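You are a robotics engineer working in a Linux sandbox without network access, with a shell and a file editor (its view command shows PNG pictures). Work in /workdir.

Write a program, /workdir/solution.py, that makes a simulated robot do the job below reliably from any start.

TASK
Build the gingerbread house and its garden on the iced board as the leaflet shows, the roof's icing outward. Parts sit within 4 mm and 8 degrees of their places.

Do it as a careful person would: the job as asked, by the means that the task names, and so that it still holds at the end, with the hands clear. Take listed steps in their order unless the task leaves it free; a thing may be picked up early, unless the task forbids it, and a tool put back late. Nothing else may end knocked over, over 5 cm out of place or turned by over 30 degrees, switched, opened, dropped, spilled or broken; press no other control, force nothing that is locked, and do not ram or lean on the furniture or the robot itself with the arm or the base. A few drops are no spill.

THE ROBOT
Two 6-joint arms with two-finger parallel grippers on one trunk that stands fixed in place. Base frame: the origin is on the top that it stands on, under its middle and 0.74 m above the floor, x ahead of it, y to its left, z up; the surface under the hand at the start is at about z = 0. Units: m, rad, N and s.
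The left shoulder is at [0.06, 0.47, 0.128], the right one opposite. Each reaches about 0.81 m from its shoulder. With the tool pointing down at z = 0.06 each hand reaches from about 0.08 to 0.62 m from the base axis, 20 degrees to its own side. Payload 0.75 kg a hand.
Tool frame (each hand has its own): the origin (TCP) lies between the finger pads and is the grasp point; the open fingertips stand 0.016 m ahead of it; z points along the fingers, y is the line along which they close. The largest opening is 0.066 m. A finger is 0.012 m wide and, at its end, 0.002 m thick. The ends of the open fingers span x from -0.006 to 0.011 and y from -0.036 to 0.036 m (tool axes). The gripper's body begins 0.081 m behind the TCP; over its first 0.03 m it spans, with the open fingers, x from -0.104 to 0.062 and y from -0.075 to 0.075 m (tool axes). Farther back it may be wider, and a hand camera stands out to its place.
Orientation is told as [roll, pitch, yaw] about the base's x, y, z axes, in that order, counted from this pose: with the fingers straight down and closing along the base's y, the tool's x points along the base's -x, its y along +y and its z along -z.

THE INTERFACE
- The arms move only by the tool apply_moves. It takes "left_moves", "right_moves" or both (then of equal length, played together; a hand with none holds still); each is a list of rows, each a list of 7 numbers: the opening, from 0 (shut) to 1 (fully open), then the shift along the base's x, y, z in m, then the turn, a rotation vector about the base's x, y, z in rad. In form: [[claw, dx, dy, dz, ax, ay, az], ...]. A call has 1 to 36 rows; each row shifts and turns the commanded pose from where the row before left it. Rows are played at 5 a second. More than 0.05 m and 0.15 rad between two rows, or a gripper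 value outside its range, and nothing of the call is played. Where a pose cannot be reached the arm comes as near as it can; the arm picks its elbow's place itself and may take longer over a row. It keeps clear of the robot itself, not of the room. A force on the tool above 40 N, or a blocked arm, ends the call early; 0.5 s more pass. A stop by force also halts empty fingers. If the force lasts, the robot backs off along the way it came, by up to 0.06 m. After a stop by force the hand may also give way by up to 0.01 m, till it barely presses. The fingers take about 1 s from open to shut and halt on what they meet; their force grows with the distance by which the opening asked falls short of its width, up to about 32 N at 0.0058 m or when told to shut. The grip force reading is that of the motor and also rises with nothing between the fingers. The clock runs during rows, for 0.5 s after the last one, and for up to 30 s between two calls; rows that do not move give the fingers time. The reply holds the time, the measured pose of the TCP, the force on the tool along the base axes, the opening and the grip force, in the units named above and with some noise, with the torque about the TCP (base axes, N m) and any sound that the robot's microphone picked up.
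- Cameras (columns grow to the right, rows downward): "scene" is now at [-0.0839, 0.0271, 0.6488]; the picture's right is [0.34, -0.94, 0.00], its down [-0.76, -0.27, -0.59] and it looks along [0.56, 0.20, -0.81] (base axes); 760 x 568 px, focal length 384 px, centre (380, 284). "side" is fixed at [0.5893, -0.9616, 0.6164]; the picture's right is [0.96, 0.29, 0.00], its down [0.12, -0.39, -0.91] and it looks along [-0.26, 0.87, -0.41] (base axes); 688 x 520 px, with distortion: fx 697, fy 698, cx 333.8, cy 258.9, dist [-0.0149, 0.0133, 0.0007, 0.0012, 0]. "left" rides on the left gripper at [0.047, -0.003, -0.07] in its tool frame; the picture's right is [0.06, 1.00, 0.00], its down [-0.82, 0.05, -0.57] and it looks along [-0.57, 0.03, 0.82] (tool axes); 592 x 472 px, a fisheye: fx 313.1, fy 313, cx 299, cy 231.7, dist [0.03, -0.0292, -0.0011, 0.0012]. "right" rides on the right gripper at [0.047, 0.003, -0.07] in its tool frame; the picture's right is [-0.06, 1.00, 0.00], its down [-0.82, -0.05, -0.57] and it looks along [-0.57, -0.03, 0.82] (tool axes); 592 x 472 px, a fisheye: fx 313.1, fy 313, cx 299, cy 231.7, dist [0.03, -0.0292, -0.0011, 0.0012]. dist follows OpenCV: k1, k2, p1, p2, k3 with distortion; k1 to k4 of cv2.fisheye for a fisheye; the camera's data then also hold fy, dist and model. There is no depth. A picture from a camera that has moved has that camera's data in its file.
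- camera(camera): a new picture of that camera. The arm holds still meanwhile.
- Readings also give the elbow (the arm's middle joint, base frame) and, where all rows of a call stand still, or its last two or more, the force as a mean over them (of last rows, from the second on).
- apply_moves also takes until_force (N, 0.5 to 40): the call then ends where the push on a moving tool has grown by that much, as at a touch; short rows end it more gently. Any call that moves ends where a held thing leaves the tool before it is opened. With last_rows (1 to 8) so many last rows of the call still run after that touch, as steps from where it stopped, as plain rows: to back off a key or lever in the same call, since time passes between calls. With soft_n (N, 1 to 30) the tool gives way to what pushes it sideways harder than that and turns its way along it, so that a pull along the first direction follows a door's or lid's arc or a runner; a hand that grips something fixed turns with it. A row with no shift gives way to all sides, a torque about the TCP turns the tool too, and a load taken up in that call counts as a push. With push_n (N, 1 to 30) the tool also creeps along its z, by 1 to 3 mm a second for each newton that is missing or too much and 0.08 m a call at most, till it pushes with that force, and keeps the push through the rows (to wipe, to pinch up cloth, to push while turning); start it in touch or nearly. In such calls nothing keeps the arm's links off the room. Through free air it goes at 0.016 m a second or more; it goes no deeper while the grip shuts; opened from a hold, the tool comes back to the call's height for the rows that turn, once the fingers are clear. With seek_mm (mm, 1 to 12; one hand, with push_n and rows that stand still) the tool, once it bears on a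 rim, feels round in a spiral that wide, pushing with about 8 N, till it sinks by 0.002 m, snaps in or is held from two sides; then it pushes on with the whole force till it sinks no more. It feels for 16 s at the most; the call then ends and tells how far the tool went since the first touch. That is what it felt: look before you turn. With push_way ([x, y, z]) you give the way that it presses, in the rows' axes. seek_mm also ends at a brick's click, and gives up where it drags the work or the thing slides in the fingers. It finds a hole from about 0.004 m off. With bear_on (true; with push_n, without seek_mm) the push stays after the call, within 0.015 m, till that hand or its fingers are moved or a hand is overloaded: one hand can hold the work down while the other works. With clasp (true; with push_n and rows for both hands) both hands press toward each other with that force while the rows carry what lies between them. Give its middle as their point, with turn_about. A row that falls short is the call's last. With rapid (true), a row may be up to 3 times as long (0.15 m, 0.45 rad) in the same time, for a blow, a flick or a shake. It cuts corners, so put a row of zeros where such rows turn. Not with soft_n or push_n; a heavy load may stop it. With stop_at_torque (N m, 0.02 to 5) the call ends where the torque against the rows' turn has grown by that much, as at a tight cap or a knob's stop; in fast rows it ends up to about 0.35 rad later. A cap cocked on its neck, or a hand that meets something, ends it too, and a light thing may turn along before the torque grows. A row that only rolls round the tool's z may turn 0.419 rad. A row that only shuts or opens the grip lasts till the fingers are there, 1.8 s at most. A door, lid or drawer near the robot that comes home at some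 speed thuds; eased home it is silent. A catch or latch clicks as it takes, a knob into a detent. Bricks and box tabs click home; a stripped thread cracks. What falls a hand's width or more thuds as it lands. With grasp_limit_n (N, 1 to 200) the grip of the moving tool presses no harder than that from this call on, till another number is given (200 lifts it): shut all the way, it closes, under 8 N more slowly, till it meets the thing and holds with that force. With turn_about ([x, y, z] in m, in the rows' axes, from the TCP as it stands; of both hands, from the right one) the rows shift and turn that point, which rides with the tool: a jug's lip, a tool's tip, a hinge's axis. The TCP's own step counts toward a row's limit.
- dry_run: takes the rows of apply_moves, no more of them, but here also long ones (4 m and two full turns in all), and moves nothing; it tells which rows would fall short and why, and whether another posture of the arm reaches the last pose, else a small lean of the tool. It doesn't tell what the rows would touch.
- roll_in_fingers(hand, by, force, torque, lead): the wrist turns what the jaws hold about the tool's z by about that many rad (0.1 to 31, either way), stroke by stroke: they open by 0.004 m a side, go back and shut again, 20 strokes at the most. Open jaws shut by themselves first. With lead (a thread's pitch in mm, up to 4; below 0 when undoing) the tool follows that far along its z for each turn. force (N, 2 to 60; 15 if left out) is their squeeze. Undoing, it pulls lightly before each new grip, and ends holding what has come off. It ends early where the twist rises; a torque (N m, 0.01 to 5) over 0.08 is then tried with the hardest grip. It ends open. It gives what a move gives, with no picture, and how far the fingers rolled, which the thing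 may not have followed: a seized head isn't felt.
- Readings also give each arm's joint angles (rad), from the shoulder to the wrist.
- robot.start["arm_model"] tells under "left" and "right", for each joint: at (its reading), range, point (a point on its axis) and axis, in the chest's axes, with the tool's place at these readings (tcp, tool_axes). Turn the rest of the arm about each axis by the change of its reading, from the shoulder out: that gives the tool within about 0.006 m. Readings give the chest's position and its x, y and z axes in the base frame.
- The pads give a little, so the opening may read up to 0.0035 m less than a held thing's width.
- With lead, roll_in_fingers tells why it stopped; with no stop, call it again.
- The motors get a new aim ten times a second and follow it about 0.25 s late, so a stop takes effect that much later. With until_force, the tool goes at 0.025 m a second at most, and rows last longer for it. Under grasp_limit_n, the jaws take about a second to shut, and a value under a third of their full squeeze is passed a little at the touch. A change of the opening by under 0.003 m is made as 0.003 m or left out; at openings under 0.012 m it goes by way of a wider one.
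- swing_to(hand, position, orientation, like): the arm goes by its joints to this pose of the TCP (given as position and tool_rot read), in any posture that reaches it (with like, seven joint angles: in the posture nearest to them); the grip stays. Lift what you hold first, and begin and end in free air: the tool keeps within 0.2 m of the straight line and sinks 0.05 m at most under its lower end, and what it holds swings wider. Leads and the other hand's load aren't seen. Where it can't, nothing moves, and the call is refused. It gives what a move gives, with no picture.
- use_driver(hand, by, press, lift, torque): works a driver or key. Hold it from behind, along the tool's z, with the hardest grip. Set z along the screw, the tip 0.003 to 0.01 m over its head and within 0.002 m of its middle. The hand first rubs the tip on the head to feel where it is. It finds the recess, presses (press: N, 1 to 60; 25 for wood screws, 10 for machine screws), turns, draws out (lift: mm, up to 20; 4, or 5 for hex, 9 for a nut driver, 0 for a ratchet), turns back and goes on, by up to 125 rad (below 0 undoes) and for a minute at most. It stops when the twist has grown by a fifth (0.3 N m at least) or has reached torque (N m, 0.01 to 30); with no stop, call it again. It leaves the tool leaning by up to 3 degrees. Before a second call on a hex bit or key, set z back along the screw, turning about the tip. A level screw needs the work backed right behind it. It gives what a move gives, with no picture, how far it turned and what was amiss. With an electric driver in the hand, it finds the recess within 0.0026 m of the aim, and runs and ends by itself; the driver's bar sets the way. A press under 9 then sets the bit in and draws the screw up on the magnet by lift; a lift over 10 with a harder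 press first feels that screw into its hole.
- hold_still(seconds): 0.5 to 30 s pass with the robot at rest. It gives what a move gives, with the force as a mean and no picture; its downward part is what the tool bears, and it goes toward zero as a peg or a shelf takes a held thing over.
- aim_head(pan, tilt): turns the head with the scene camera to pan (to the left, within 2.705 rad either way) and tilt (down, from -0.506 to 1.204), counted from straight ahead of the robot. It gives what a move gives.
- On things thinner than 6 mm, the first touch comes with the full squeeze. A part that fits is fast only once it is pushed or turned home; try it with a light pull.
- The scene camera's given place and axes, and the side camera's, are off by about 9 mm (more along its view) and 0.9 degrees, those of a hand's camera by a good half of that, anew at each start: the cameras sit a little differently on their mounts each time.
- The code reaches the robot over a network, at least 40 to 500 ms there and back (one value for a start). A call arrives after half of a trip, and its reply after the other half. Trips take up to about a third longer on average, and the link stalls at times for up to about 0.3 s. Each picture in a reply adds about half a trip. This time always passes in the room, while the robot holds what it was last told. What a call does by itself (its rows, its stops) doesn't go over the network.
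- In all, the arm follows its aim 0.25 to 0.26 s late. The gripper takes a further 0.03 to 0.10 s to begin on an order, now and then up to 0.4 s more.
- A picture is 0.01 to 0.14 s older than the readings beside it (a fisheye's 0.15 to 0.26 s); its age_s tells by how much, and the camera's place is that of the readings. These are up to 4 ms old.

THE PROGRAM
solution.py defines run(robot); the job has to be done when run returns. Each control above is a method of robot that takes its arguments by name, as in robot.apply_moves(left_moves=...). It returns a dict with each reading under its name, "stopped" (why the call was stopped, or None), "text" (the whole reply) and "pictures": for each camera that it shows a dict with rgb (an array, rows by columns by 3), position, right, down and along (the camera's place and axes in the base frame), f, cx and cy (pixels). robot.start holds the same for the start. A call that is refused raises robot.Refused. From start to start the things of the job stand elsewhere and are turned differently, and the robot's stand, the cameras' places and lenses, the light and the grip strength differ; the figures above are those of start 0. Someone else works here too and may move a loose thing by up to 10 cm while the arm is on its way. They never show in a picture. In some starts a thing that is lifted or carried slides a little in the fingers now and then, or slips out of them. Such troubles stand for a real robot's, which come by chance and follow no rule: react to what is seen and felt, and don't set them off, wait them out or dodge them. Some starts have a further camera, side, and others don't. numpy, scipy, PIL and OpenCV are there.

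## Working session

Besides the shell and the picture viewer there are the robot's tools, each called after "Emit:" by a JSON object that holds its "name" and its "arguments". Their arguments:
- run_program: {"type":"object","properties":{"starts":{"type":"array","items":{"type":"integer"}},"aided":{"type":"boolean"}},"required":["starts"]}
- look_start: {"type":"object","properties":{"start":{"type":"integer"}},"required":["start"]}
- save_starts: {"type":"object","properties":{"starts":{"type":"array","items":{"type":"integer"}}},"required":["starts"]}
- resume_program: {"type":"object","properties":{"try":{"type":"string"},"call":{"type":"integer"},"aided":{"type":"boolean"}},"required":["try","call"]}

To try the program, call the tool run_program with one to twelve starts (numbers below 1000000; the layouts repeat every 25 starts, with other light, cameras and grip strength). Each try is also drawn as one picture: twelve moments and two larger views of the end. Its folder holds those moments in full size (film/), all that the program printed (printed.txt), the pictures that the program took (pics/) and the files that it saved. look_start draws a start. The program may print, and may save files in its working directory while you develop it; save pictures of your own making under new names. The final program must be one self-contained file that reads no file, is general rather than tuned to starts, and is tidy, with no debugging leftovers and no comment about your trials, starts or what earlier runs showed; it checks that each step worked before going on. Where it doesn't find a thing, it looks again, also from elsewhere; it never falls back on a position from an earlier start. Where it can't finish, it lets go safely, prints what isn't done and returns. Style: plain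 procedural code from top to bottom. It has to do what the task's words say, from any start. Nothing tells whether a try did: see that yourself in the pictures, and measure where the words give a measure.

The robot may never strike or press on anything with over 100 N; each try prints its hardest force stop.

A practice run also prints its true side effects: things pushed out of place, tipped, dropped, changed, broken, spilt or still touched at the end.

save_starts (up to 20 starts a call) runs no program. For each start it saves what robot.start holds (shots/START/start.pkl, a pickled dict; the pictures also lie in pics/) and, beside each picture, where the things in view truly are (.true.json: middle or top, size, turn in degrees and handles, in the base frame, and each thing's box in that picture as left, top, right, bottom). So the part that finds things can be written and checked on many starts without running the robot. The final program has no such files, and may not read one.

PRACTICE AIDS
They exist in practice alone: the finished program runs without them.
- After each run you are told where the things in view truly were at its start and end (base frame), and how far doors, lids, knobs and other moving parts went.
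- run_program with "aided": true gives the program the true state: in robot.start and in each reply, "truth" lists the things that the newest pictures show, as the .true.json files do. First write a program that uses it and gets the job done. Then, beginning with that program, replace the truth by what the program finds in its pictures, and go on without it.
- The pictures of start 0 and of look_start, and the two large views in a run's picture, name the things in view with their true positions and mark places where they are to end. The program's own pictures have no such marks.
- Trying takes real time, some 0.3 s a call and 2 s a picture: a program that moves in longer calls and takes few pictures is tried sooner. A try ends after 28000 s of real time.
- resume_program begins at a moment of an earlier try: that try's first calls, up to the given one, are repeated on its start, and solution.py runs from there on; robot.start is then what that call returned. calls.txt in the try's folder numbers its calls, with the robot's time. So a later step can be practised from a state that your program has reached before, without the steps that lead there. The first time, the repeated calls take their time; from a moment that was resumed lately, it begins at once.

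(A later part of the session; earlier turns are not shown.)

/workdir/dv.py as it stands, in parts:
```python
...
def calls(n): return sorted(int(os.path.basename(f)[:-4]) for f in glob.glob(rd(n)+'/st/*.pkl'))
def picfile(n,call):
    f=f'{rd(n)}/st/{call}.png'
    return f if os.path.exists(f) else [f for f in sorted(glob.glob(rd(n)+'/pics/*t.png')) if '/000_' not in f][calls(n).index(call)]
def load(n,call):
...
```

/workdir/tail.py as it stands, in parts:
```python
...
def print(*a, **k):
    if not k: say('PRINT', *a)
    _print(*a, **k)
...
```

Emit:
{"name": "run_program", "arguments": {"starts": [10001,20102,30204,41307,52408,63510,74612,85715,96818,107920,219022,330124]}}

```text
start 10001: the program ran to its end; ended at 1579 s after 680 calls; force stops 0; side effects: none; picture: runs/033_start10001/film.png
truly, at the start (base frame, m): iced house board middle [0.327, 0.157, 0.008], turned -88.0 degrees; gingerbread side wall middle [0.238, 0.461, 0.048], turned -101.0 degrees; gingerbread roof panel middle [0.317, 0.446, 0.05], turned -101.0 degrees; gingerbread door gable middle [0.395, 0.431, 0.07], turned -101.0 degrees; lower tree half middle [0.231, -0.088, 0.042], turned -87.0 degrees; pointed tree half middle [0.276, -0.085, 0.051], turned -87.0 degrees; gingerbread side wall middle [0.278, 0.454, 0.048], turned -101.0 degrees; gingerbread roof panel middle [0.356, 0.439, 0.05], turned -101.0 degrees; gingerbread window gable middle [0.435, 0.424, 0.07], turned -101.0 degrees; lower tree half middle [0.235, -0.171, 0.042], turned -87.0 degrees; pointed tree half middle [0.28, -0.169, 0.051], turned -87.0 degrees; gingerbread man middle [0.186, -0.088, 0.047], turned -87.0 degrees; gingerbread fence middle [0.19, -0.168, 0.034],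 turned -87.0 degrees; lollipop middle [0.452, 0.044, 0.009], turned -146.0 degrees; lollipop middle [0.186, -0.248, 0.009], turned -173.0 degrees; striped candy stick middle [0.138, -0.134, 0.03], turned -87.0 degrees
truly, at the end (base frame, m): iced house board middle [0.326, 0.157, 0.008], turned -88.0 degrees; gingerbread side wall middle [0.357, 0.201, 0.048], turned 2.0 degrees; gingerbread roof panel middle [0.358, 0.191, 0.114], turned -178.0 degrees; gingerbread door gable middle [0.316, 0.156, 0.078], turned 92.0 degrees; lower tree half middle [0.344, 0.264, 0.037], turned -88.0 degrees; pointed tree half middle [0.344, 0.265, 0.054], turned 1.0 degrees; gingerbread side wall middle [0.36, 0.115, 0.048], turned -178.0 degrees; gingerbread roof panel middle [0.36, 0.124, 0.114], turned 2.0 degrees; gingerbread window gable middle [0.402, 0.159, 0.078], turned -88.0 degrees; lower tree half middle [0.349, 0.051, 0.037], turned 92.0 degrees; pointed tree half middle [0.35, 0.05, 0.054], turned 1.0 degrees; gingerbread man middle [0.249, 0.213, 0.043], turned -88.0 degrees; gingerbread fence middle [0.253, 0.097, 0.03], turned 92.0 degrees; lollipop middle [0.25, 0.271, 0.043], turned -124.0 degrees; lollipop middle [0.259, 0.033, 0.043], turned 89.0 degrees; striped candy stick middle [0.358, 0.157, 0.149], turned -178.0 degrees
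red lollipop: it didn't go in
The house and its garden are built.

start 20102: the program ran to its end; ended at 1607 s after 672 calls; force stops 0; side effects: none; picture: runs/033_start20102/film.png
truly, at the start (base frame, m): iced house board middle [0.289, 0.166, 0.008], turned -89.0 degrees; gingerbread side wall middle [0.256, 0.419, 0.048], turned -84.0 degrees; gingerbread roof panel middle [0.335, 0.427, 0.05], turned -84.0 degrees; gingerbread door gable middle [0.415, 0.436, 0.07], turned -84.0 degrees; lower tree half middle [0.319, -0.076, 0.042], turned -90.0 degrees; pointed tree half middle [0.364, -0.076, 0.051], turned -90.0 degrees; gingerbread side wall middle [0.295, 0.423, 0.048], turned -84.0 degrees; gingerbread roof panel middle [0.375, 0.432, 0.05], turned -84.0 degrees; gingerbread window gable middle [0.455, 0.44, 0.07], turned -84.0 degrees; lower tree half middle [0.319, -0.16, 0.042], turned -90.0 degrees; pointed tree half middle [0.364, -0.16, 0.051], turned -90.0 degrees; gingerbread man middle [0.274, -0.074, 0.047], turned -90.0 degrees; gingerbread fence middle [0.274, -0.154, 0.034], turned -90.0 degrees; lollipop middle [0.15, -0.108, 0.009], turned 97.0 degrees; lollipop middle [0.429, -0.025, 0.009], turned -106.0 degrees; striped candy stick middle [0.224, -0.117, 0.03], turned -90.0 degrees
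truly, at the end (base frame, m): iced house board middle [0.29, 0.166, 0.008], turned -89.0 degrees; gingerbread side wall middle [0.32, 0.209, 0.048], turned 1.0 degrees; gingerbread roof panel middle [0.321, 0.2, 0.115], turned -179.0 degrees; gingerbread door gable middle [0.279, 0.166, 0.078], turned -90.0 degrees; lower tree half middle [0.308, 0.274, 0.037], turned -89.0 degrees; pointed tree half middle [0.308, 0.273, 0.054], turned -180.0 degrees; gingerbread side wall middle [0.321, 0.123, 0.048], turned -179.0 degrees; gingerbread roof panel middle [0.321, 0.134, 0.114], turned 1.0 degrees; gingerbread window gable middle [0.363, 0.167, 0.078], turned 91.0 degrees; lower tree half middle [0.311, 0.06, 0.037], turned 90.0 degrees; pointed tree half middle [0.31, 0.059, 0.054], turned 0.0 degrees; gingerbread man middle [0.214, 0.223, 0.043], turned -90.0 degrees; gingerbread fence middle [0.214, 0.108, 0.03], turned 91.0 degrees; lollipop middle [0.216, 0.281, 0.043], turned -28.0 degrees; lollipop middle [0.219, 0.044, 0.043], turned 101.0 degrees; striped candy stick middle [0.322, 0.167, 0.149], turned 1.0 degrees
fence: it didn't go in
yellow lollipop: the fingers didn't get around it
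The house and its garden are built.

start 30204: the program ran to its end; ended at 1639 s after 734 calls; force stops 0; side effects: none; picture: runs/033_start30204/film.png
truly, at the start (base frame, m): iced house board middle [0.261, 0.147, 0.008], turned -19.0 degrees; gingerbread side wall middle [0.198, 0.409, 0.048], turned -78.0 degrees; gingerbread roof panel middle [0.276, 0.426, 0.05], turned -78.0 degrees; gingerbread door gable middle [0.354, 0.442, 0.07], turned -78.0 degrees; lower tree half middle [0.317, -0.087, 0.042], turned -95.0 degrees; pointed tree half middle [0.362, -0.091, 0.051], turned -95.0 degrees; gingerbread side wall middle [0.237, 0.417, 0.048], turned -78.0 degrees; gingerbread roof panel middle [0.315, 0.434, 0.05], turned -78.0 degrees; gingerbread window gable middle [0.393, 0.45, 0.07], turned -78.0 degrees; lower tree half middle [0.31, -0.171, 0.042], turned -95.0 degrees; pointed tree half middle [0.354, -0.175, 0.051], turned -95.0 degrees; gingerbread man middle [0.272, -0.081, 0.047], turned -95.0 degrees; gingerbread fence middle [0.265, -0.161, 0.034], turned -95.0 degrees; lollipop middle [0.465, 0.206, 0.009], turned -36.0 degrees; lollipop middle [0.465, 0.122, 0.009], turned -116.0 degrees; striped candy stick middle [0.218, -0.121, 0.03], turned -95.0 degrees
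truly, at the end (base frame, m): iced house board middle [0.261, 0.147, 0.008], turned -19.0 degrees; gingerbread side wall middle [0.23, 0.191, 0.048], turned -109.0 degrees; gingerbread roof panel middle [0.239, 0.188, 0.115], turned -109.0 degrees; gingerbread door gable middle [0.257, 0.137, 0.078], turned 161.0 degrees; lower tree half middle [0.166, 0.2, 0.037], turned -19.0 degrees; pointed tree half middle [0.166, 0.201, 0.054], turned 71.0 degrees; gingerbread side wall middle [0.312, 0.163, 0.048], turned 71.0 degrees; gingerbread roof panel middle [0.303, 0.166, 0.115], turned 71.0 degrees; gingerbread window gable middle [0.285, 0.218, 0.078], turned 161.0 degrees; lower tree half middle [0.369, 0.131, 0.037], turned 162.0 degrees; pointed tree half middle [0.369, 0.131, 0.054], turned -108.0 degrees; gingerbread man middle [0.182, 0.094, 0.043], turned -18.0 degrees; gingerbread fence middle [0.292, 0.058, 0.03], turned 161.0 degrees; lollipop middle [0.128, 0.116, 0.043], turned 48.0 degrees; lollipop middle [0.354, 0.04, 0.043], turned 5.0 degrees; striped candy stick middle [0.271, 0.176, 0.149], turned 71.0 degrees
candy stick: it isn't where it was
lower tree half: it didn't go in
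The house and its garden are built.

start 41307: the program ran to its end; ended at 1645 s after 713 calls; force stops 0; side effects: none; picture: runs/033_start41307/film.png
truly, at the start (base frame, m): iced house board middle [0.271, 0.187, 0.008], turned 169.0 degrees; gingerbread side wall middle [0.197, 0.448, 0.048], turned -83.0 degrees; gingerbread roof panel middle [0.277, 0.457, 0.05], turned -83.0 degrees; gingerbread door gable middle [0.356, 0.466, 0.07], turned -83.0 degrees; lower tree half middle [0.305, -0.097, 0.042], turned -70.0 degrees; pointed tree half middle [0.348, -0.082, 0.051], turned -70.0 degrees; gingerbread side wall middle [0.237, 0.452, 0.048], turned -83.0 degrees; gingerbread roof panel middle [0.316, 0.461, 0.05], turned -83.0 degrees; gingerbread window gable middle [0.396, 0.47, 0.07], turned -83.0 degrees; lower tree half middle [0.334, -0.176, 0.042], turned -70.0 degrees; pointed tree half middle [0.376, -0.161, 0.051], turned -70.0 degrees; gingerbread man middle [0.262, -0.111, 0.047], turned -70.0 degrees; gingerbread fence middle [0.289, -0.186, 0.034], turned -70.0 degrees; lollipop middle [0.425, 0.126, 0.009], turned -166.0 degrees; lollipop middle [0.147, 0.005, 0.009], turned 120.0 degrees; striped candy stick middle [0.23, -0.169, 0.03], turned -70.0 degrees
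truly, at the end (base frame, m): iced house board middle [0.271, 0.187, 0.008], turned 169.0 degrees; gingerbread side wall middle [0.307, 0.148, 0.048], turned -101.0 degrees; gingerbread roof panel middle [0.297, 0.15, 0.114], turned 79.0 degrees; gingerbread door gable middle [0.273, 0.198, 0.078], turned -10.0 degrees; lower tree half middle [0.373, 0.148, 0.037], turned 170.0 degrees; pointed tree half middle [0.373, 0.147, 0.054], turned 80.0 degrees; gingerbread side wall middle [0.222, 0.163, 0.048], turned 79.0 degrees; gingerbread roof panel middle [0.232, 0.161, 0.114], turned -101.0 degrees; gingerbread window gable middle [0.256, 0.112, 0.078], turned -10.0 degrees; lower tree half middle [0.163, 0.186, 0.037], turned 169.0 degrees; pointed tree half middle [0.163, 0.187, 0.054], turned 79.0 degrees; gingerbread man middle [0.342, 0.251, 0.043], turned 169.0 degrees; gingerbread fence middle [0.229, 0.27, 0.03], turned -10.0 degrees; lollipop middle [0.398, 0.236, 0.043], turned 98.0 degrees; lollipop middle [0.165, 0.28, 0.043], turned 152.0 degrees; striped candy stick middle [0.265, 0.157, 0.149], turned -101.0 degrees
lower tree half: it didn't go in
pointed tree half: it catches on the parts below
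yellow lollipop: there is no free way for the left arm
The house and its garden are built.

start 52408: the program ran to its end; ended at 1326 s after 647 calls; force stops 0; side effects: none; picture: runs/033_start52408/film.png
truly, at the start (base frame, m): iced house board middle [0.345, 0.188, 0.008], turned -92.0 degrees; gingerbread side wall middle [0.233, 0.514, 0.048], turned -112.0 degrees; gingerbread roof panel middle [0.307, 0.483, 0.05], turned -112.0 degrees; gingerbread door gable middle [0.381, 0.453, 0.07], turned -112.0 degrees; lower tree half middle [0.311, -0.031, 0.042], turned -90.0 degrees; pointed tree half middle [0.356, -0.031, 0.051], turned -90.0 degrees; gingerbread side wall middle [0.27, 0.499, 0.048], turned -112.0 degrees; gingerbread roof panel middle [0.344, 0.468, 0.05], turned -112.0 degrees; gingerbread window gable middle [0.418, 0.438, 0.07], turned -112.0 degrees; lower tree half middle [0.311, -0.115, 0.042], turned -90.0 degrees; pointed tree half middle [0.356, -0.115, 0.051], turned -90.0 degrees; gingerbread man middle [0.266, -0.03, 0.047], turned -90.0 degrees; gingerbread fence middle [0.266, -0.11, 0.034], turned -90.0 degrees; lollipop middle [0.486, -0.119, 0.009], turned -10.0 degrees; lollipop middle [0.138, -0.027, 0.009], turned -18.0 degrees; striped candy stick middle [0.216, -0.074, 0.03], turned -90.0 degrees
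truly, at the end (base frame, m): iced house board middle [0.345, 0.188, 0.008], turned -92.0 degrees; gingerbread side wall middle [0.377, 0.229, 0.048], turned -2.0 degrees; gingerbread roof panel middle [0.377, 0.219, 0.114], turned 178.0 degrees; gingerbread door gable middle [0.333, 0.187, 0.078], turned 88.0 degrees; lower tree half middle [0.369, 0.295, 0.037], turned -92.0 degrees; pointed tree half middle [0.368, 0.296, 0.054], turned -2.0 degrees; gingerbread side wall middle [0.374, 0.143, 0.048], turned 178.0 degrees; gingerbread roof panel middle [0.374, 0.152, 0.114], turned -2.0 degrees; gingerbread window gable middle [0.418, 0.184, 0.078], turned -92.0 degrees; lower tree half middle [0.361, 0.081, 0.037], turned -92.0 degrees; pointed tree half middle [0.361, 0.081, 0.054], turned -2.0 degrees; gingerbread man middle [0.271, 0.249, 0.043], turned -92.0 degrees; gingerbread fence middle [0.268, 0.132, 0.03], turned 88.0 degrees; lollipop middle [0.277, 0.306, 0.043], turned -19.0 degrees; lollipop middle [0.269, 0.069, 0.043], turned -178.0 degrees; striped candy stick middle [0.377, 0.186, 0.149], turned -2.0 degrees
candy stick: the fingers didn't get around it
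The house and its garden are built.

start 63510: the program ran to its end; ended at 1659 s after 671 calls; force stops 0; side effects: none; picture: runs/033_start63510/film.png
truly, at the start (base frame, m): iced house board middle [0.302, 0.171, 0.008], turned 12.0 degrees; gingerbread side wall middle [0.201, 0.437, 0.048], turned -100.0 degrees; gingerbread roof panel middle [0.279, 0.423, 0.05], turned -100.0 degrees; gingerbread door gable middle [0.358, 0.409, 0.07], turned -100.0 degrees; lower tree half middle [0.261, -0.106, 0.042], turned -85.0 degrees; pointed tree half middle [0.306, -0.102, 0.051], turned -85.0 degrees; gingerbread side wall middle [0.24, 0.43, 0.048], turned -100.0 degrees; gingerbread roof panel middle [0.319, 0.416, 0.05], turned -100.0 degrees; gingerbread window gable middle [0.398, 0.403, 0.07], turned -100.0 degrees; lower tree half middle [0.267, -0.19, 0.042], turned -85.0 degrees; pointed tree half middle [0.312, -0.186, 0.051], turned -85.0 degrees; gingerbread man middle [0.216, -0.108, 0.047], turned -85.0 degrees; gingerbread fence middle [0.222, -0.187, 0.034], turned -85.0 degrees; lollipop middle [0.494, -0.078, 0.009], turned 23.0 degrees; lollipop middle [0.517, -0.214, 0.009], turned 161.0 degrees; striped candy stick middle [0.169, -0.155, 0.03], turned -85.0 degrees
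truly, at the end (base frame, m): iced house board middle [0.302, 0.17, 0.008], turned 12.0 degrees; gingerbread side wall middle [0.253, 0.192, 0.048], turned -78.0 degrees; gingerbread roof panel middle [0.279, 0.423, 0.05], turned -100.0 degrees; gingerbread door gable middle [0.304, 0.159, 0.078], turned 12.0 degrees; lower tree half middle [0.194, 0.167, 0.037], turned 13.0 degrees; pointed tree half middle [0.194, 0.167, 0.054], turned 102.0 degrees; gingerbread side wall middle [0.337, 0.21, 0.048], turned -78.0 degrees; gingerbread roof panel middle [0.312, 0.418, 0.05], turned -100.0 degrees; gingerbread window gable middle [0.353, 0.409, 0.058], turned -100.0 degrees; lower tree half middle [0.403, 0.212, 0.037], turned -168.0 degrees; pointed tree half middle [0.402, 0.212, 0.054], turned -78.0 degrees; gingerbread man middle [0.261, 0.084, 0.043], turned 13.0 degrees; gingerbread fence middle [0.374, 0.109, 0.03], turned -168.0 degrees; lollipop middle [0.205, 0.076, 0.043], turned 166.0 degrees; lollipop middle [0.436, 0.126, 0.043], turned -58.0 degrees; striped candy stick middle [0.17, -0.155, 0.03], turned -85.0 degrees
window gable: the left arm was stopped: stopped in row 10 (left hand): the held thing left the tool; the commanded pose is now the measured one
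window gable: it is out of reach
window gable: it is out of reach
window gable: it is out of reach
window gable: it is out of reach
window gable: it is out of reach
window gable: it is out of reach
window gable: it is out of reach
window gable: it is out of reach
window gable: it is out of reach
window gable: it is out of reach
window gable: it is out of reach
fence: it didn't go in
Not done: window gable, roof panel, roof panel, candy stick

start 74612: the program ran to its end; ended at 1870 s after 896 calls; force stops 0; side effects: none; picture: runs/033_start74612/film.png
truly, at the start (base frame, m): iced house board middle [0.255, 0.132, 0.008], turned -7.0 degrees; gingerbread side wall middle [0.251, 0.435, 0.048], turned -111.0 degrees; gingerbread roof panel middle [0.325, 0.406, 0.05], turned -111.0 degrees; gingerbread door gable middle [0.4, 0.377, 0.07], turned -111.0 degrees; lower tree half middle [0.308, -0.108, 0.042], turned -65.0 degrees; pointed tree half middle [0.349, -0.089, 0.051], turned -65.0 degrees; gingerbread side wall middle [0.288, 0.42, 0.048], turned -111.0 degrees; gingerbread roof panel middle [0.362, 0.391, 0.05], turned -111.0 degrees; gingerbread window gable middle [0.437, 0.362, 0.07], turned -111.0 degrees; lower tree half middle [0.344, -0.184, 0.042], turned -65.0 degrees; pointed tree half middle [0.385, -0.165, 0.051], turned -65.0 degrees; gingerbread man middle [0.267, -0.125, 0.047], turned -65.0 degrees; gingerbread fence middle [0.3, -0.197, 0.034], turned -65.0 degrees; lollipop middle [0.406, 0.117, 0.009], turned 177.0 degrees; lollipop middle [0.477, 0.047, 0.009], turned 27.0 degrees; striped candy stick middle [0.24, -0.186, 0.03], turned -65.0 degrees
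truly, at the end (base frame, m): iced house board middle [0.255, 0.131, 0.008], turned -7.0 degrees; gingerbread side wall middle [0.217, 0.168, 0.048], turned 82.0 degrees; gingerbread roof panel middle [0.227, 0.168, 0.114], turned -98.0 degrees; gingerbread door gable middle [0.254, 0.121, 0.078], turned -8.0 degrees; lower tree half middle [0.153, 0.165, 0.037], turned -7.0 degrees; pointed tree half middle [0.152, 0.166, 0.054], turned 83.0 degrees; gingerbread side wall middle [0.302, 0.157, 0.048], turned -98.0 degrees; gingerbread roof panel middle [0.293, 0.158, 0.114], turned 82.0 degrees; gingerbread window gable middle [0.266, 0.205, 0.078], turned 173.0 degrees; lower tree half middle [0.363, 0.138, 0.037], turned -8.0 degrees; pointed tree half middle [0.364, 0.137, 0.054], turned 82.0 degrees; gingerbread man middle [0.189, 0.066, 0.043], turned -8.0 degrees; gingerbread fence middle [0.302, 0.049, 0.03], turned -7.0 degrees; lollipop middle [0.131, 0.075, 0.043], turned 16.0 degrees; lollipop middle [0.366, 0.044, 0.043], turned -130.0 degrees; striped candy stick middle [0.26, 0.164, 0.149], turned -98.0 degrees
candy stick: it isn't where it was
candy stick: the left arm was stopped: stopped in row 7 (left hand): the arm was blocked (upper arm on something outside); the commanded pose is now the measured one
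lower tree half: the fingers missed it
pointed tree half: it catches on the parts below
gingerbread man: it didn't go in
red lollipop: it didn't go in
The house and its garden are built.

start 85715: the program ran to its end; ended at 1351 s after 658 calls; force stops 0; side effects: none; picture: runs/033_start85715/film.png
truly, at the start (base frame, m): iced house board middle [0.338, 0.135, 0.008], turned -89.0 degrees; gingerbread side wall middle [0.22, 0.409, 0.048], turned -95.0 degrees; gingerbread roof panel middle [0.3, 0.402, 0.05], turned -95.0 degrees; gingerbread door gable middle [0.38, 0.396, 0.07], turned -95.0 degrees; lower tree half middle [0.322, -0.082, 0.042], turned -93.0 degrees; pointed tree half middle [0.367, -0.084, 0.051], turned -93.0 degrees; gingerbread side wall middle [0.26, 0.405, 0.048], turned -95.0 degrees; gingerbread roof panel middle [0.34, 0.399, 0.05], turned -95.0 degrees; gingerbread window gable middle [0.42, 0.392, 0.07], turned -95.0 degrees; lower tree half middle [0.318, -0.166, 0.042], turned -93.0 degrees; pointed tree half middle [0.363, -0.168, 0.051], turned -93.0 degrees; gingerbread man middle [0.278, -0.078, 0.047], turned -93.0 degrees; gingerbread fence middle [0.274, -0.158, 0.034], turned -93.0 degrees; lollipop middle [0.169, -0.025, 0.009], turned 9.0 degrees; lollipop middle [0.393, -0.251, 0.009], turned -72.0 degrees; striped candy stick middle [0.226, -0.12, 0.03], turned -93.0 degrees
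truly, at the end (base frame, m): iced house board middle [0.338, 0.135, 0.008], turned -89.0 degrees; gingerbread side wall middle [0.369, 0.178, 0.048], turned 1.0 degrees; gingerbread roof panel middle [0.369, 0.167, 0.114], turned -179.0 degrees; gingerbread door gable middle [0.326, 0.133, 0.078], turned -89.0 degrees; lower tree half middle [0.357, 0.241, 0.037], turned -90.0 degrees; pointed tree half middle [0.357, 0.242, 0.054], turned 1.0 degrees; gingerbread side wall middle [0.37, 0.092, 0.048], turned -179.0 degrees; gingerbread roof panel middle [0.37, 0.101, 0.114], turned 1.0 degrees; gingerbread window gable middle [0.413, 0.135, 0.078], turned 91.0 degrees; lower tree half middle [0.36, 0.029, 0.037], turned -89.0 degrees; pointed tree half middle [0.359, 0.028, 0.054], turned 0.0 degrees; gingerbread man middle [0.262, 0.191, 0.043], turned -89.0 degrees; gingerbread fence middle [0.264, 0.076, 0.03], turned 90.0 degrees; lollipop middle [0.265, 0.249, 0.043], turned -102.0 degrees; lollipop middle [0.268, 0.012, 0.043], turned -134.0 degrees; striped candy stick middle [0.373, 0.134, 0.149], turned -179.0 degrees
fence: it didn't go in
The house and its garden are built.

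start 96818: the program ran to its end; ended at 1514 s after 660 calls; force stops 0; side effects: none; picture: runs/033_start96818/film.png
truly, at the start (base frame, m): iced house board middle [0.253, 0.166, 0.008], turned -23.0 degrees; gingerbread side wall middle [0.213, 0.449, 0.048], turned -95.0 degrees; gingerbread roof panel middle [0.293, 0.443, 0.05], turned -95.0 degrees; gingerbread door gable middle [0.372, 0.437, 0.07], turned -95.0 degrees; lower tree half middle [0.271, -0.074, 0.042], turned -103.0 degrees; pointed tree half middle [0.315, -0.084, 0.051], turned -103.0 degrees; gingerbread side wall middle [0.253, 0.446, 0.048], turned -95.0 degrees; gingerbread roof panel middle [0.333, 0.44, 0.05], turned -95.0 degrees; gingerbread window gable middle [0.412, 0.434, 0.07], turned -95.0 degrees; lower tree half middle [0.252, -0.156, 0.042], turned -103.0 degrees; pointed tree half middle [0.296, -0.165, 0.051], turned -103.0 degrees; gingerbread man middle [0.227, -0.062, 0.047], turned -103.0 degrees; gingerbread fence middle [0.21, -0.14, 0.034], turned -103.0 degrees; lollipop middle [0.085, 0.014, 0.009], turned -157.0 degrees; lollipop middle [0.482, -0.1, 0.009], turned 42.0 degrees; striped candy stick middle [0.169, -0.094, 0.03], turned -103.0 degrees
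truly, at the end (base frame, m): iced house board middle [0.253, 0.166, 0.008], turned -23.0 degrees; gingerbread side wall middle [0.227, 0.212, 0.048], turned 67.0 degrees; gingerbread roof panel middle [0.236, 0.209, 0.114], turned -113.0 degrees; gingerbread door gable middle [0.25, 0.156, 0.078], turned 157.0 degrees; lower tree half middle [0.163, 0.225, 0.037], turned -23.0 degrees; pointed tree half middle [0.162, 0.226, 0.054], turned 67.0 degrees; gingerbread side wall middle [0.305, 0.179, 0.048], turned -113.0 degrees; gingerbread roof panel middle [0.297, 0.183, 0.114], turned 67.0 degrees; gingerbread window gable middle [0.283, 0.235, 0.078], turned 157.0 degrees; lower tree half middle [0.359, 0.143, 0.037], turned 157.0 degrees; pointed tree half middle [0.36, 0.142, 0.054], turned -113.0 degrees; gingerbread man middle [0.171, 0.12, 0.043], turned -22.0 degrees; gingerbread fence middle [0.278, 0.074, 0.03], turned 157.0 degrees; lollipop middle [0.119, 0.144, 0.043], turned 25.0 degrees; lollipop middle [0.337, 0.052, 0.043], turned 80.0 degrees; striped candy stick middle [0.266, 0.196, 0.149], turned 67.0 degrees
yellow lollipop: it didn't go in
yellow lollipop: it didn't go in
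yellow lollipop: it didn't go in
The house and its garden are built.

start 107920: the program ran to its end; ended at 1609 s after 711 calls; force stops 0; side effects: none; picture: runs/033_start107920/film.png
truly, at the start (base frame, m): iced house board middle [0.249, 0.161, 0.008], turned 170.0 degrees; gingerbread side wall middle [0.21, 0.424, 0.048], turned -87.0 degrees; gingerbread roof panel middle [0.29, 0.428, 0.05], turned -87.0 degrees; gingerbread door gable middle [0.37, 0.433, 0.07], turned -87.0 degrees; lower tree half middle [0.287, -0.09, 0.042], turned -78.0 degrees; pointed tree half middle [0.331, -0.081, 0.051], turned -78.0 degrees; gingerbread side wall middle [0.25, 0.426, 0.048], turned -87.0 degrees; gingerbread roof panel middle [0.33, 0.431, 0.05], turned -87.0 degrees; gingerbread window gable middle [0.41, 0.435, 0.07], turned -87.0 degrees; lower tree half middle [0.305, -0.172, 0.042], turned -78.0 degrees; pointed tree half middle [0.349, -0.163, 0.051], turned -78.0 degrees; gingerbread man middle [0.243, -0.097, 0.047], turned -78.0 degrees; gingerbread fence middle [0.259, -0.176, 0.034], turned -78.0 degrees; lollipop middle [0.465, 0.088, 0.009], turned 98.0 degrees; lollipop middle [0.267, 0.029, 0.009], turned 93.0 degrees; striped candy stick middle [0.203, -0.151, 0.03], turned -78.0 degrees
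truly, at the end (base frame, m): iced house board middle [0.249, 0.161, 0.008], turned 170.0 degrees; gingerbread side wall middle [0.287, 0.122, 0.048], turned -99.0 degrees; gingerbread roof panel middle [0.278, 0.123, 0.114], turned 80.0 degrees; gingerbread door gable middle [0.252, 0.172, 0.078], turned 171.0 degrees; lower tree half middle [0.352, 0.124, 0.037], turned 171.0 degrees; pointed tree half middle [0.351, 0.123, 0.054], turned -99.0 degrees; gingerbread side wall middle [0.202, 0.136, 0.048], turned 81.0 degrees; gingerbread roof panel middle [0.212, 0.134, 0.114], turned -100.0 degrees; gingerbread window gable middle [0.238, 0.086, 0.078], turned -9.0 degrees; lower tree half middle [0.142, 0.159, 0.037], turned 171.0 degrees; pointed tree half middle [0.141, 0.158, 0.054], turned 80.0 degrees; gingerbread man middle [0.319, 0.226, 0.043], turned 170.0 degrees; gingerbread fence middle [0.204, 0.243, 0.03], turned -10.0 degrees; lollipop middle [0.375, 0.213, 0.043], turned 135.0 degrees; lollipop middle [0.141, 0.251, 0.043], turned 31.0 degrees; striped candy stick middle [0.246, 0.133, 0.149], turned -100.0 degrees
red lollipop: the fingers didn't get around it
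The house and its garden are built.

start 219022: the program ran to its end; ended at 1452 s after 643 calls; force stops 0; side effects: none; picture: runs/033_start219022/film.png
truly, at the start (base frame, m): iced house board middle [0.342, 0.205, 0.008], turned 86.0 degrees; gingerbread side wall middle [0.198, 0.446, 0.048], turned -83.0 degrees; gingerbread roof panel middle [0.277, 0.455, 0.05], turned -83.0 degrees; gingerbread door gable middle [0.357, 0.465, 0.07], turned -83.0 degrees; lower tree half middle [0.306, -0.025, 0.042], turned -90.0 degrees; pointed tree half middle [0.351, -0.025, 0.051], turned -90.0 degrees; gingerbread side wall middle [0.238, 0.45, 0.048], turned -83.0 degrees; gingerbread roof panel middle [0.317, 0.46, 0.05], turned -83.0 degrees; gingerbread window gable middle [0.397, 0.469, 0.07], turned -83.0 degrees; lower tree half middle [0.306, -0.109, 0.042], turned -90.0 degrees; pointed tree half middle [0.351, -0.109, 0.051], turned -90.0 degrees; gingerbread man middle [0.261, -0.023, 0.047], turned -90.0 degrees; gingerbread fence middle [0.261, -0.103, 0.034], turned -90.0 degrees; lollipop middle [0.192, 0.066, 0.009], turned 162.0 degrees; lollipop middle [0.341, -0.17, 0.009], turned -82.0 degrees; striped candy stick middle [0.211, -0.067, 0.03], turned -90.0 degrees
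truly, at the end (base frame, m): iced house board middle [0.342, 0.205, 0.008], turned 86.0 degrees; gingerbread side wall middle [0.308, 0.164, 0.048], turned -4.0 degrees; gingerbread roof panel middle [0.309, 0.174, 0.114], turned -4.0 degrees; gingerbread door gable middle [0.353, 0.204, 0.078], turned 86.0 degrees; lower tree half middle [0.315, 0.099, 0.037], turned 86.0 degrees; pointed tree half middle [0.315, 0.099, 0.054], turned 176.0 degrees; gingerbread side wall middle [0.313, 0.25, 0.048], turned 176.0 degrees; gingerbread roof panel middle [0.313, 0.24, 0.114], turned 176.0 degrees; gingerbread window gable middle [0.267, 0.21, 0.078], turned 86.0 degrees; lower tree half middle [0.33, 0.312, 0.037], turned -94.0 degrees; pointed tree half middle [0.33, 0.312, 0.054], turned 176.0 degrees; gingerbread man middle [0.413, 0.142, 0.043], turned 86.0 degrees; gingerbread fence middle [0.421, 0.256, 0.03], turned -94.0 degrees; lollipop middle [0.406, 0.085, 0.043], turned 132.0 degrees; lollipop middle [0.422, 0.322, 0.043], turned 104.0 degrees; striped candy stick middle [0.309, 0.207, 0.149], turned 176.0 degrees
red lollipop: the fingers missed it
The house and its garden are built.

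start 330124: the program ran to its end; ended at 1416 s after 668 calls; force stops 0; side effects: none; picture: runs/033_start330124/film.png
truly, at the start (base frame, m): iced house board middle [0.266, 0.2, 0.008], turned -87.0 degrees; gingerbread side wall middle [0.21, 0.44, 0.048], turned -73.0 degrees; gingerbread roof panel middle [0.286, 0.464, 0.05], turned -73.0 degrees; gingerbread door gable middle [0.363, 0.488, 0.07], turned -73.0 degrees; lower tree half middle [0.298, -0.039, 0.042], turned -102.0 degrees; pointed tree half middle [0.342, -0.048, 0.051], turned -102.0 degrees; gingerbread side wall middle [0.248, 0.452, 0.048], turned -73.0 degrees; gingerbread roof panel middle [0.325, 0.476, 0.05], turned -73.0 degrees; gingerbread window gable middle [0.401, 0.5, 0.07], turned -73.0 degrees; lower tree half middle [0.281, -0.121, 0.042], turned -102.0 degrees; pointed tree half middle [0.325, -0.13, 0.051], turned -102.0 degrees; gingerbread man middle [0.254, -0.028, 0.047], turned -102.0 degrees; gingerbread fence middle [0.238, -0.106, 0.034], turned -102.0 degrees; lollipop middle [0.434, 0.095, 0.009], turned 171.0 degrees; lollipop middle [0.126, 0.031, 0.009], turned -4.0 degrees; striped candy stick middle [0.196, -0.06, 0.03], turned -102.0 degrees
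truly, at the end (base frame, m): iced house board middle [0.266, 0.2, 0.008], turned -87.0 degrees; gingerbread side wall middle [0.295, 0.244, 0.048], turned 3.0 degrees; gingerbread roof panel middle [0.295, 0.234, 0.115], turned -177.0 degrees; gingerbread door gable middle [0.255, 0.198, 0.078], turned 93.0 degrees; lower tree half middle [0.281, 0.307, 0.037], turned -87.0 degrees; pointed tree half middle [0.281, 0.307, 0.054], turned 3.0 degrees; gingerbread side wall middle [0.3, 0.158, 0.048], turned 3.0 degrees; gingerbread roof panel middle [0.3, 0.167, 0.115], turned 3.0 degrees; gingerbread window gable middle [0.341, 0.203, 0.078], turned 93.0 degrees; lower tree half middle [0.291, 0.094, 0.037], turned 93.0 degrees; pointed tree half middle [0.292, 0.094, 0.054], turned 3.0 degrees; gingerbread man middle [0.188, 0.255, 0.043], turned -87.0 degrees; gingerbread fence middle [0.193, 0.138, 0.03], turned 93.0 degrees; lollipop middle [0.189, 0.311, 0.043], turned 134.0 degrees; lollipop middle [0.2, 0.074, 0.043], turned -117.0 degrees; striped candy stick middle [0.298, 0.2, 0.149], turned -177.0 degrees
lower tree half: it didn't go in
lower tree half: it didn't go in
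pointed tree half: the fingers didn't get around it
The house and its garden are built.
```

```bash
cd /workdir; d=runs/033_start63510; ls $d $d/film; ls $d/pics | head -8; sed -n '140,175p' $d/calls.txt | cut -c1-260; grep -n -i "stop\|block" runs/033_start74612/calls.txt | cut -c1-300
```

```text
runs/033_start63510:
calls.txt
film
film.png
pics
printed.txt
solution.py

runs/033_start63510/film:
00_0s.png
01_49s.png
02_106s.png
03_156s.png
04_261s.png
05_365s.png
06_572s.png
07_798s.png
08_987s.png
09_1156s.png
10_1432s.png
11_1659s.png
000_left.json
000_left.png
000_right.json
000_right.png
000_scene.json
000_scene.png
000_side.json
000_side.png
140 410.2 s camera
141 412.0 s apply_moves
142 413.3 s apply_moves
143 413.5 s camera
144 415.1 s apply_moves
145 415.4 s camera
146 417.0 s apply_moves
147 418.3 s apply_moves
148 419.6 s apply_moves
149 421.4 s apply_moves
150 423.1 s apply_moves
151 424.9 s apply_moves
152 426.6 s apply_moves
153 428.4 s apply_moves
154 430.4 s apply_moves
155 430.6 s camera
156 432.2 s apply_moves
157 433.5 s apply_moves
158 433.8 s camera
159 435.5 s apply_moves
160 437.6 s apply_moves
161 437.9 s camera
162 438.4 s camera
163 444.6 s apply_moves
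164 444.9 s camera
165 452.4 s apply_moves
166 454.5 s apply_moves
167 454.8 s camera
168 456.4 s apply_moves
169 458.1 s apply_moves
170 459.4 s apply_moves
171 459.7 s camera
172 461.3 s apply_moves
173 464.4 s apply_moves
174 465.4 s swing_to
175 468.9 s apply_moves
```

View /workdir/runs/033_start63510/film.png

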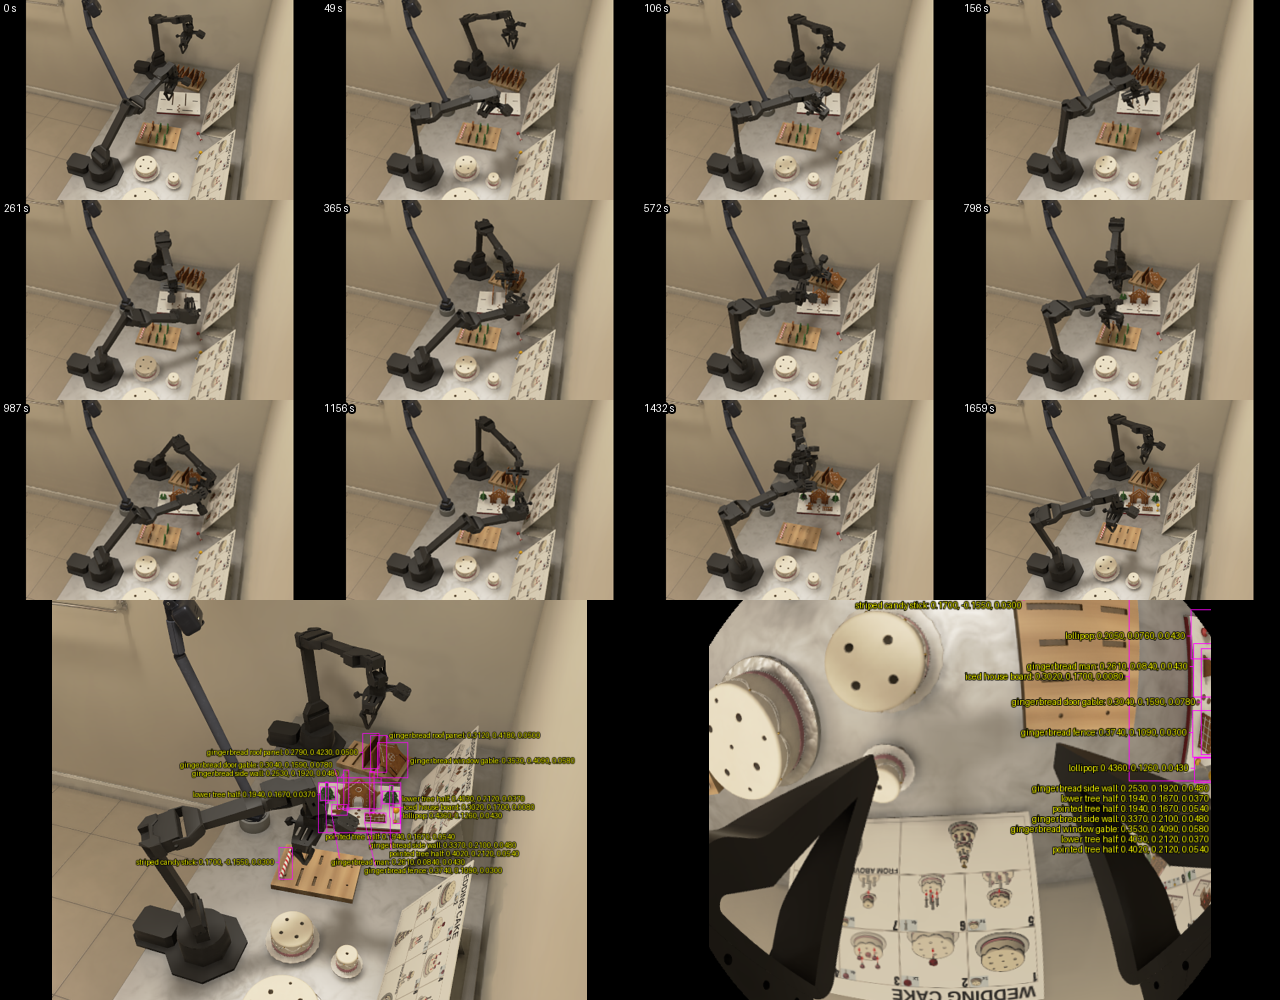

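```bash
cd /workdir && d=runs/033_start63510; grep -n camera $d/calls.txt | awk '{print NR": "$0}' | sed -n '44,85p' | tr '\n' ';'; echo; ls $d/pics/*.png | sed -n '48,90p' | xargs -n1 basename | tr '\n' ' '; cat mont.py
```

```text
44: 140:140 410.2 s camera;45: 143:143 413.5 s camera;46: 145:145 415.4 s camera;47: 155:155 430.6 s camera;48: 158:158 433.8 s camera;49: 161:161 437.9 s camera;50: 162:162 438.4 s camera;51: 164:164 444.9 s camera;52: 167:167 454.8 s camera;53: 171:171 459.7 s camera;54: 176:176 469.2 s camera;55: 178:178 473.1 s camera;56: 180:180 477.0 s camera;57: 182:182 481.2 s camera;58: 184:184 485.2 s camera;59: 186:186 494.0 s camera;60: 188:188 499.2 s camera;61: 190:190 503.9 s camera;62: 192:192 514.0 s camera;63: 194:194 517.9 s camera;64: 196:196 522.4 s camera;65: 198:198 531.7 s camera;66: 200:200 536.2 s camera;67: 202:202 542.0 s camera;68: 204:204 551.5 s camera;69: 206:206 558.0 s camera;70: 208:208 562.5 s camera;71: 210:210 572.4 s camera;72: 212:212 579.1 s camera;73: 214:214 583.1 s camera;74: 216:216 593.6 s camera;75: 218:218 599.7 s camera;76: 220:220 604.3 s camera;77: 222:222 615.8 s camera;78: 224:224 621.1 s camera;79: 226:226 625.3 s camera;80: 228:228 634.4 s camera;81: 230:230 642.6 s camera;82: 232:232 646.6 s camera;83: 234:234 655.3 s camera;84: 236:236 660.8 s camera;85: 238:238 665.0 s camera;
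176_right.png 179_left.png 181_right.png 191_right.png 195_right.png 198_left.png 199_right.png 201_left.png 204_left.png 209_left.png 214_left.png 216_left.png 218_left.png 221_left.png 223_left.png 225_left.png 227_left.png 229_left.png 232_left.png 234_left.png 236_left.png 238_left.png 240_left.png 243_left.png 245_left.png 247_left.png 249_left.png 252_left.png 254_left.png 256_left.png 258_left.png 260_left.png 263_left.png 265_left.png 267_left.png 269_left.png 271_left.png 274_left.png 276_left.png 278_left.png 280_left.png 282_left.png 284_left.png import sys,pickle,cv2,numpy as np
# mont.py run out cols scale flip idx...
log=pickle.load(open(sys.argv[1]+'/log.pkl','rb')); cols=int(sys.argv[2]); sc=float(sys.argv[3]); fl=int(sys.argv[4])
ims=[]
for i in map(int,sys.argv[5:]):
    im=np.array(list(log[i]['pictures'].values())[0]['rgb'])[:,:,::-1]
    if fl: im=im[::-1,::-1]
    im=cv2.resize(im,(int(592*sc),int(472*sc)),interpolation=cv2.INTER_CUBIC)
    im=(255*(im/255.)**0.75).astype(np.uint8)
    cv2.putText(im,str(i),(5,25),0,0.8,(0,255,255),2); ims.append(im)
while len(ims)%cols: ims.append(ims[0]*0)
cv2.imwrite('v/a.png',np.vstack([np.hstack(ims[i:i+cols]) for i in range(0,len(ims),cols)]))
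```

```bash
cd /workdir && cat > pm.py <<'E'
# pm.py RUN cols scale call...   pictures of a run by the number of their camera call
import sys,glob,cv2,numpy as np
d='runs/'+sys.argv[1]; cols=int(sys.argv[2]); sc=float(sys.argv[3])
cs=[int(l.split()[0]) for l in open(d+'/calls.txt') if 'camera' in l]
fs=[f for f in sorted(glob.glob(d+'/pics/*t.png'),key=lambda f:int(f.split('/')[-1].split('_')[0])) if '/000_' not in f]
ims=[]
for c in map(int,sys.argv[4:]):
    f=fs[cs.index(c)]; im=cv2.resize(cv2.imread(f),None,fx=sc,fy=sc,interpolation=cv2.INTER_AREA); im=(255*(im/255.)**.8).astype(np.uint8)
    cv2.putText(im,str(c)+f.split('_')[-1][0],(5,25),0,.8,(0,255,255),2); ims.append(im)
while len(ims)%cols: ims.append(ims[0]*0)
cv2.imwrite('v/a.png',np.vstack([np.hstack(ims[i:i+cols]) for i in range(0,len(ims),cols)])); print(len(cs),len(fs))
E
python3 pm.py 033_start63510 3 0.8 171 176 178 180 186 188 190 192 194
```

```text
202 202
```

View /workdir/v/a.png

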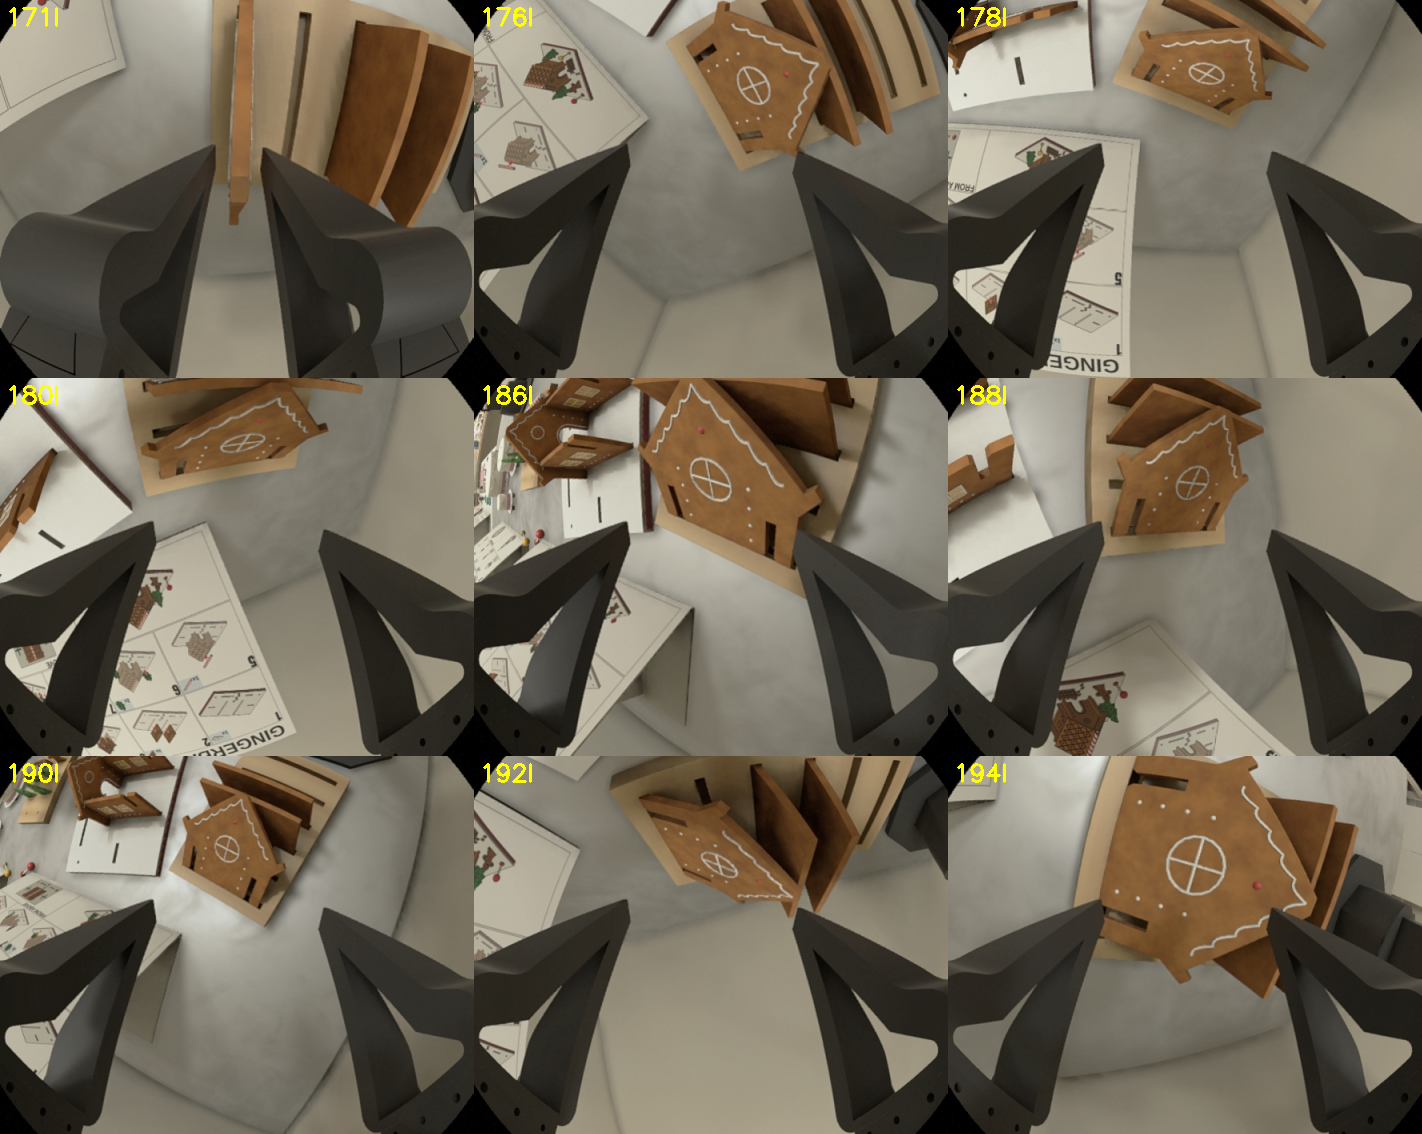

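```bash
cd /workdir && d=runs/033_start74612; grep -n swing $d/calls.txt; grep -B14 -A6 "swing" $d/calls.txt | tail -22; cat $d/printed.txt; ls $d/film; grep -l "blocked" runs/*/log.txt | head -20; grep -h "blocked" runs/*/log.txt | cut -c1-200 | head
```

```text
1:1 0.8 s swing_to
2:2 1.7 s swing_to
312:312 686.2 s swing_to
--
298 669.7 s apply_moves
299 669.8 s camera
300 671.4 s apply_moves
301 671.6 s camera
302 673.1 s apply_moves
303 674.3 s apply_moves
304 675.5 s apply_moves
305 676.8 s apply_moves
306 678.0 s apply_moves
307 679.5 s apply_moves
308 681.5 s apply_moves
309 681.6 s camera
310 682.1 s camera
311 685.4 s apply_moves
312 686.2 s swing_to
313 692.5 s apply_moves
314 696.7 s apply_moves
315 696.9 s camera
316 700.2 s apply_moves
317 701.9 s apply_moves
318 702.0 s camera
candy stick: it isn't where it was
candy stick: the left arm was stopped: stopped in row 7 (left hand): the arm was blocked (upper arm on something outside); the commanded pose is now the measured one
lower tree half: the fingers missed it
pointed tree half: it catches on the parts below
gingerbread man: it didn't go in
red lollipop: it didn't go in
The house and its garden are built.
00_0s.png
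01_51s.png
02_125s.png
03_196s.png
04_274s.png
05_439s.png
06_618s.png
07_957s.png
08_1126s.png
09_1315s.png
10_1622s.png
11_1870s.png
runs/009_start0/log.txt
runs/010_start0/log.txt
[15] REPLY stopped in row 30 (left hand): the arm was blocked (upper arm on something outside); the commanded pose is now the measured one []
<run_path>.Trouble: the left arm was stopped: stopped in row 30 (left hand): the arm was blocked (upper arm on something outside); the commanded pose is now the measured one
[22] REPLY stopped in row 20 (left hand): the arm was blocked (upper arm on something outside); the commanded pose is now the measured one []
<run_path>.Trouble: the left arm was stopped: stopped in row 20 (left hand): the arm was blocked (upper arm on something outside); the commanded pose is now the measured one
```

```bash
cd /workdir && for f in runs/0{29,30,31,32}_*/log.txt; do s=$(echo $f | sed 's/.*start//;s/\/.*//'); echo -n "$((s%25)):$(grep -h '^\[[0-9]*\] side wall 0' $f | awk '{printf "%.3f",$4}') "; done | tr ' ' '\n' | sort -n | tr '\n' ' '; python3 pm.py 033_start74612 3 0.7 309 310 315 318 299 301; cat runs/033_start74612/pics/$(ls runs/033_start74612/pics | grep json | sed -n 10p)
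```

```text
0:0.646 0:0.648 1:0.644 2:0.644 3:0.640 3:0.642 4:0.646 5:0.644 5:0.644 6:0.690 6:0.693 7:0.644 8:0.690 9:0.642 9:0.644 9:0.644 10:0.646 11:0.693 11:0.696 12:0.592 13:0.640 13:0.642 14:0.645 14:0.646 15:0.644 16:0.744 16:0.751 17:0.643 17:0.643 18:0.644 19:0.642 19:0.642 20:0.642 21:0.690 21:0.694 22:0.690 23:0.644 24:0.690 252 252
{"position": [0.259, 0.3749, 0.344], "right": [-0.8162, -0.4758, 0.3277], "down": [-0.5545, 0.8044, -0.2132], "along": [-0.1622, -0.3557, -0.9205], "f": 313.1, "cx": 299.0, "cy": 231.7, "fy": 313.0, "dist": [0.03, -0.0292, -0.0011, 0.0012], "model": "fisheye", "age_s": 0.198}
```

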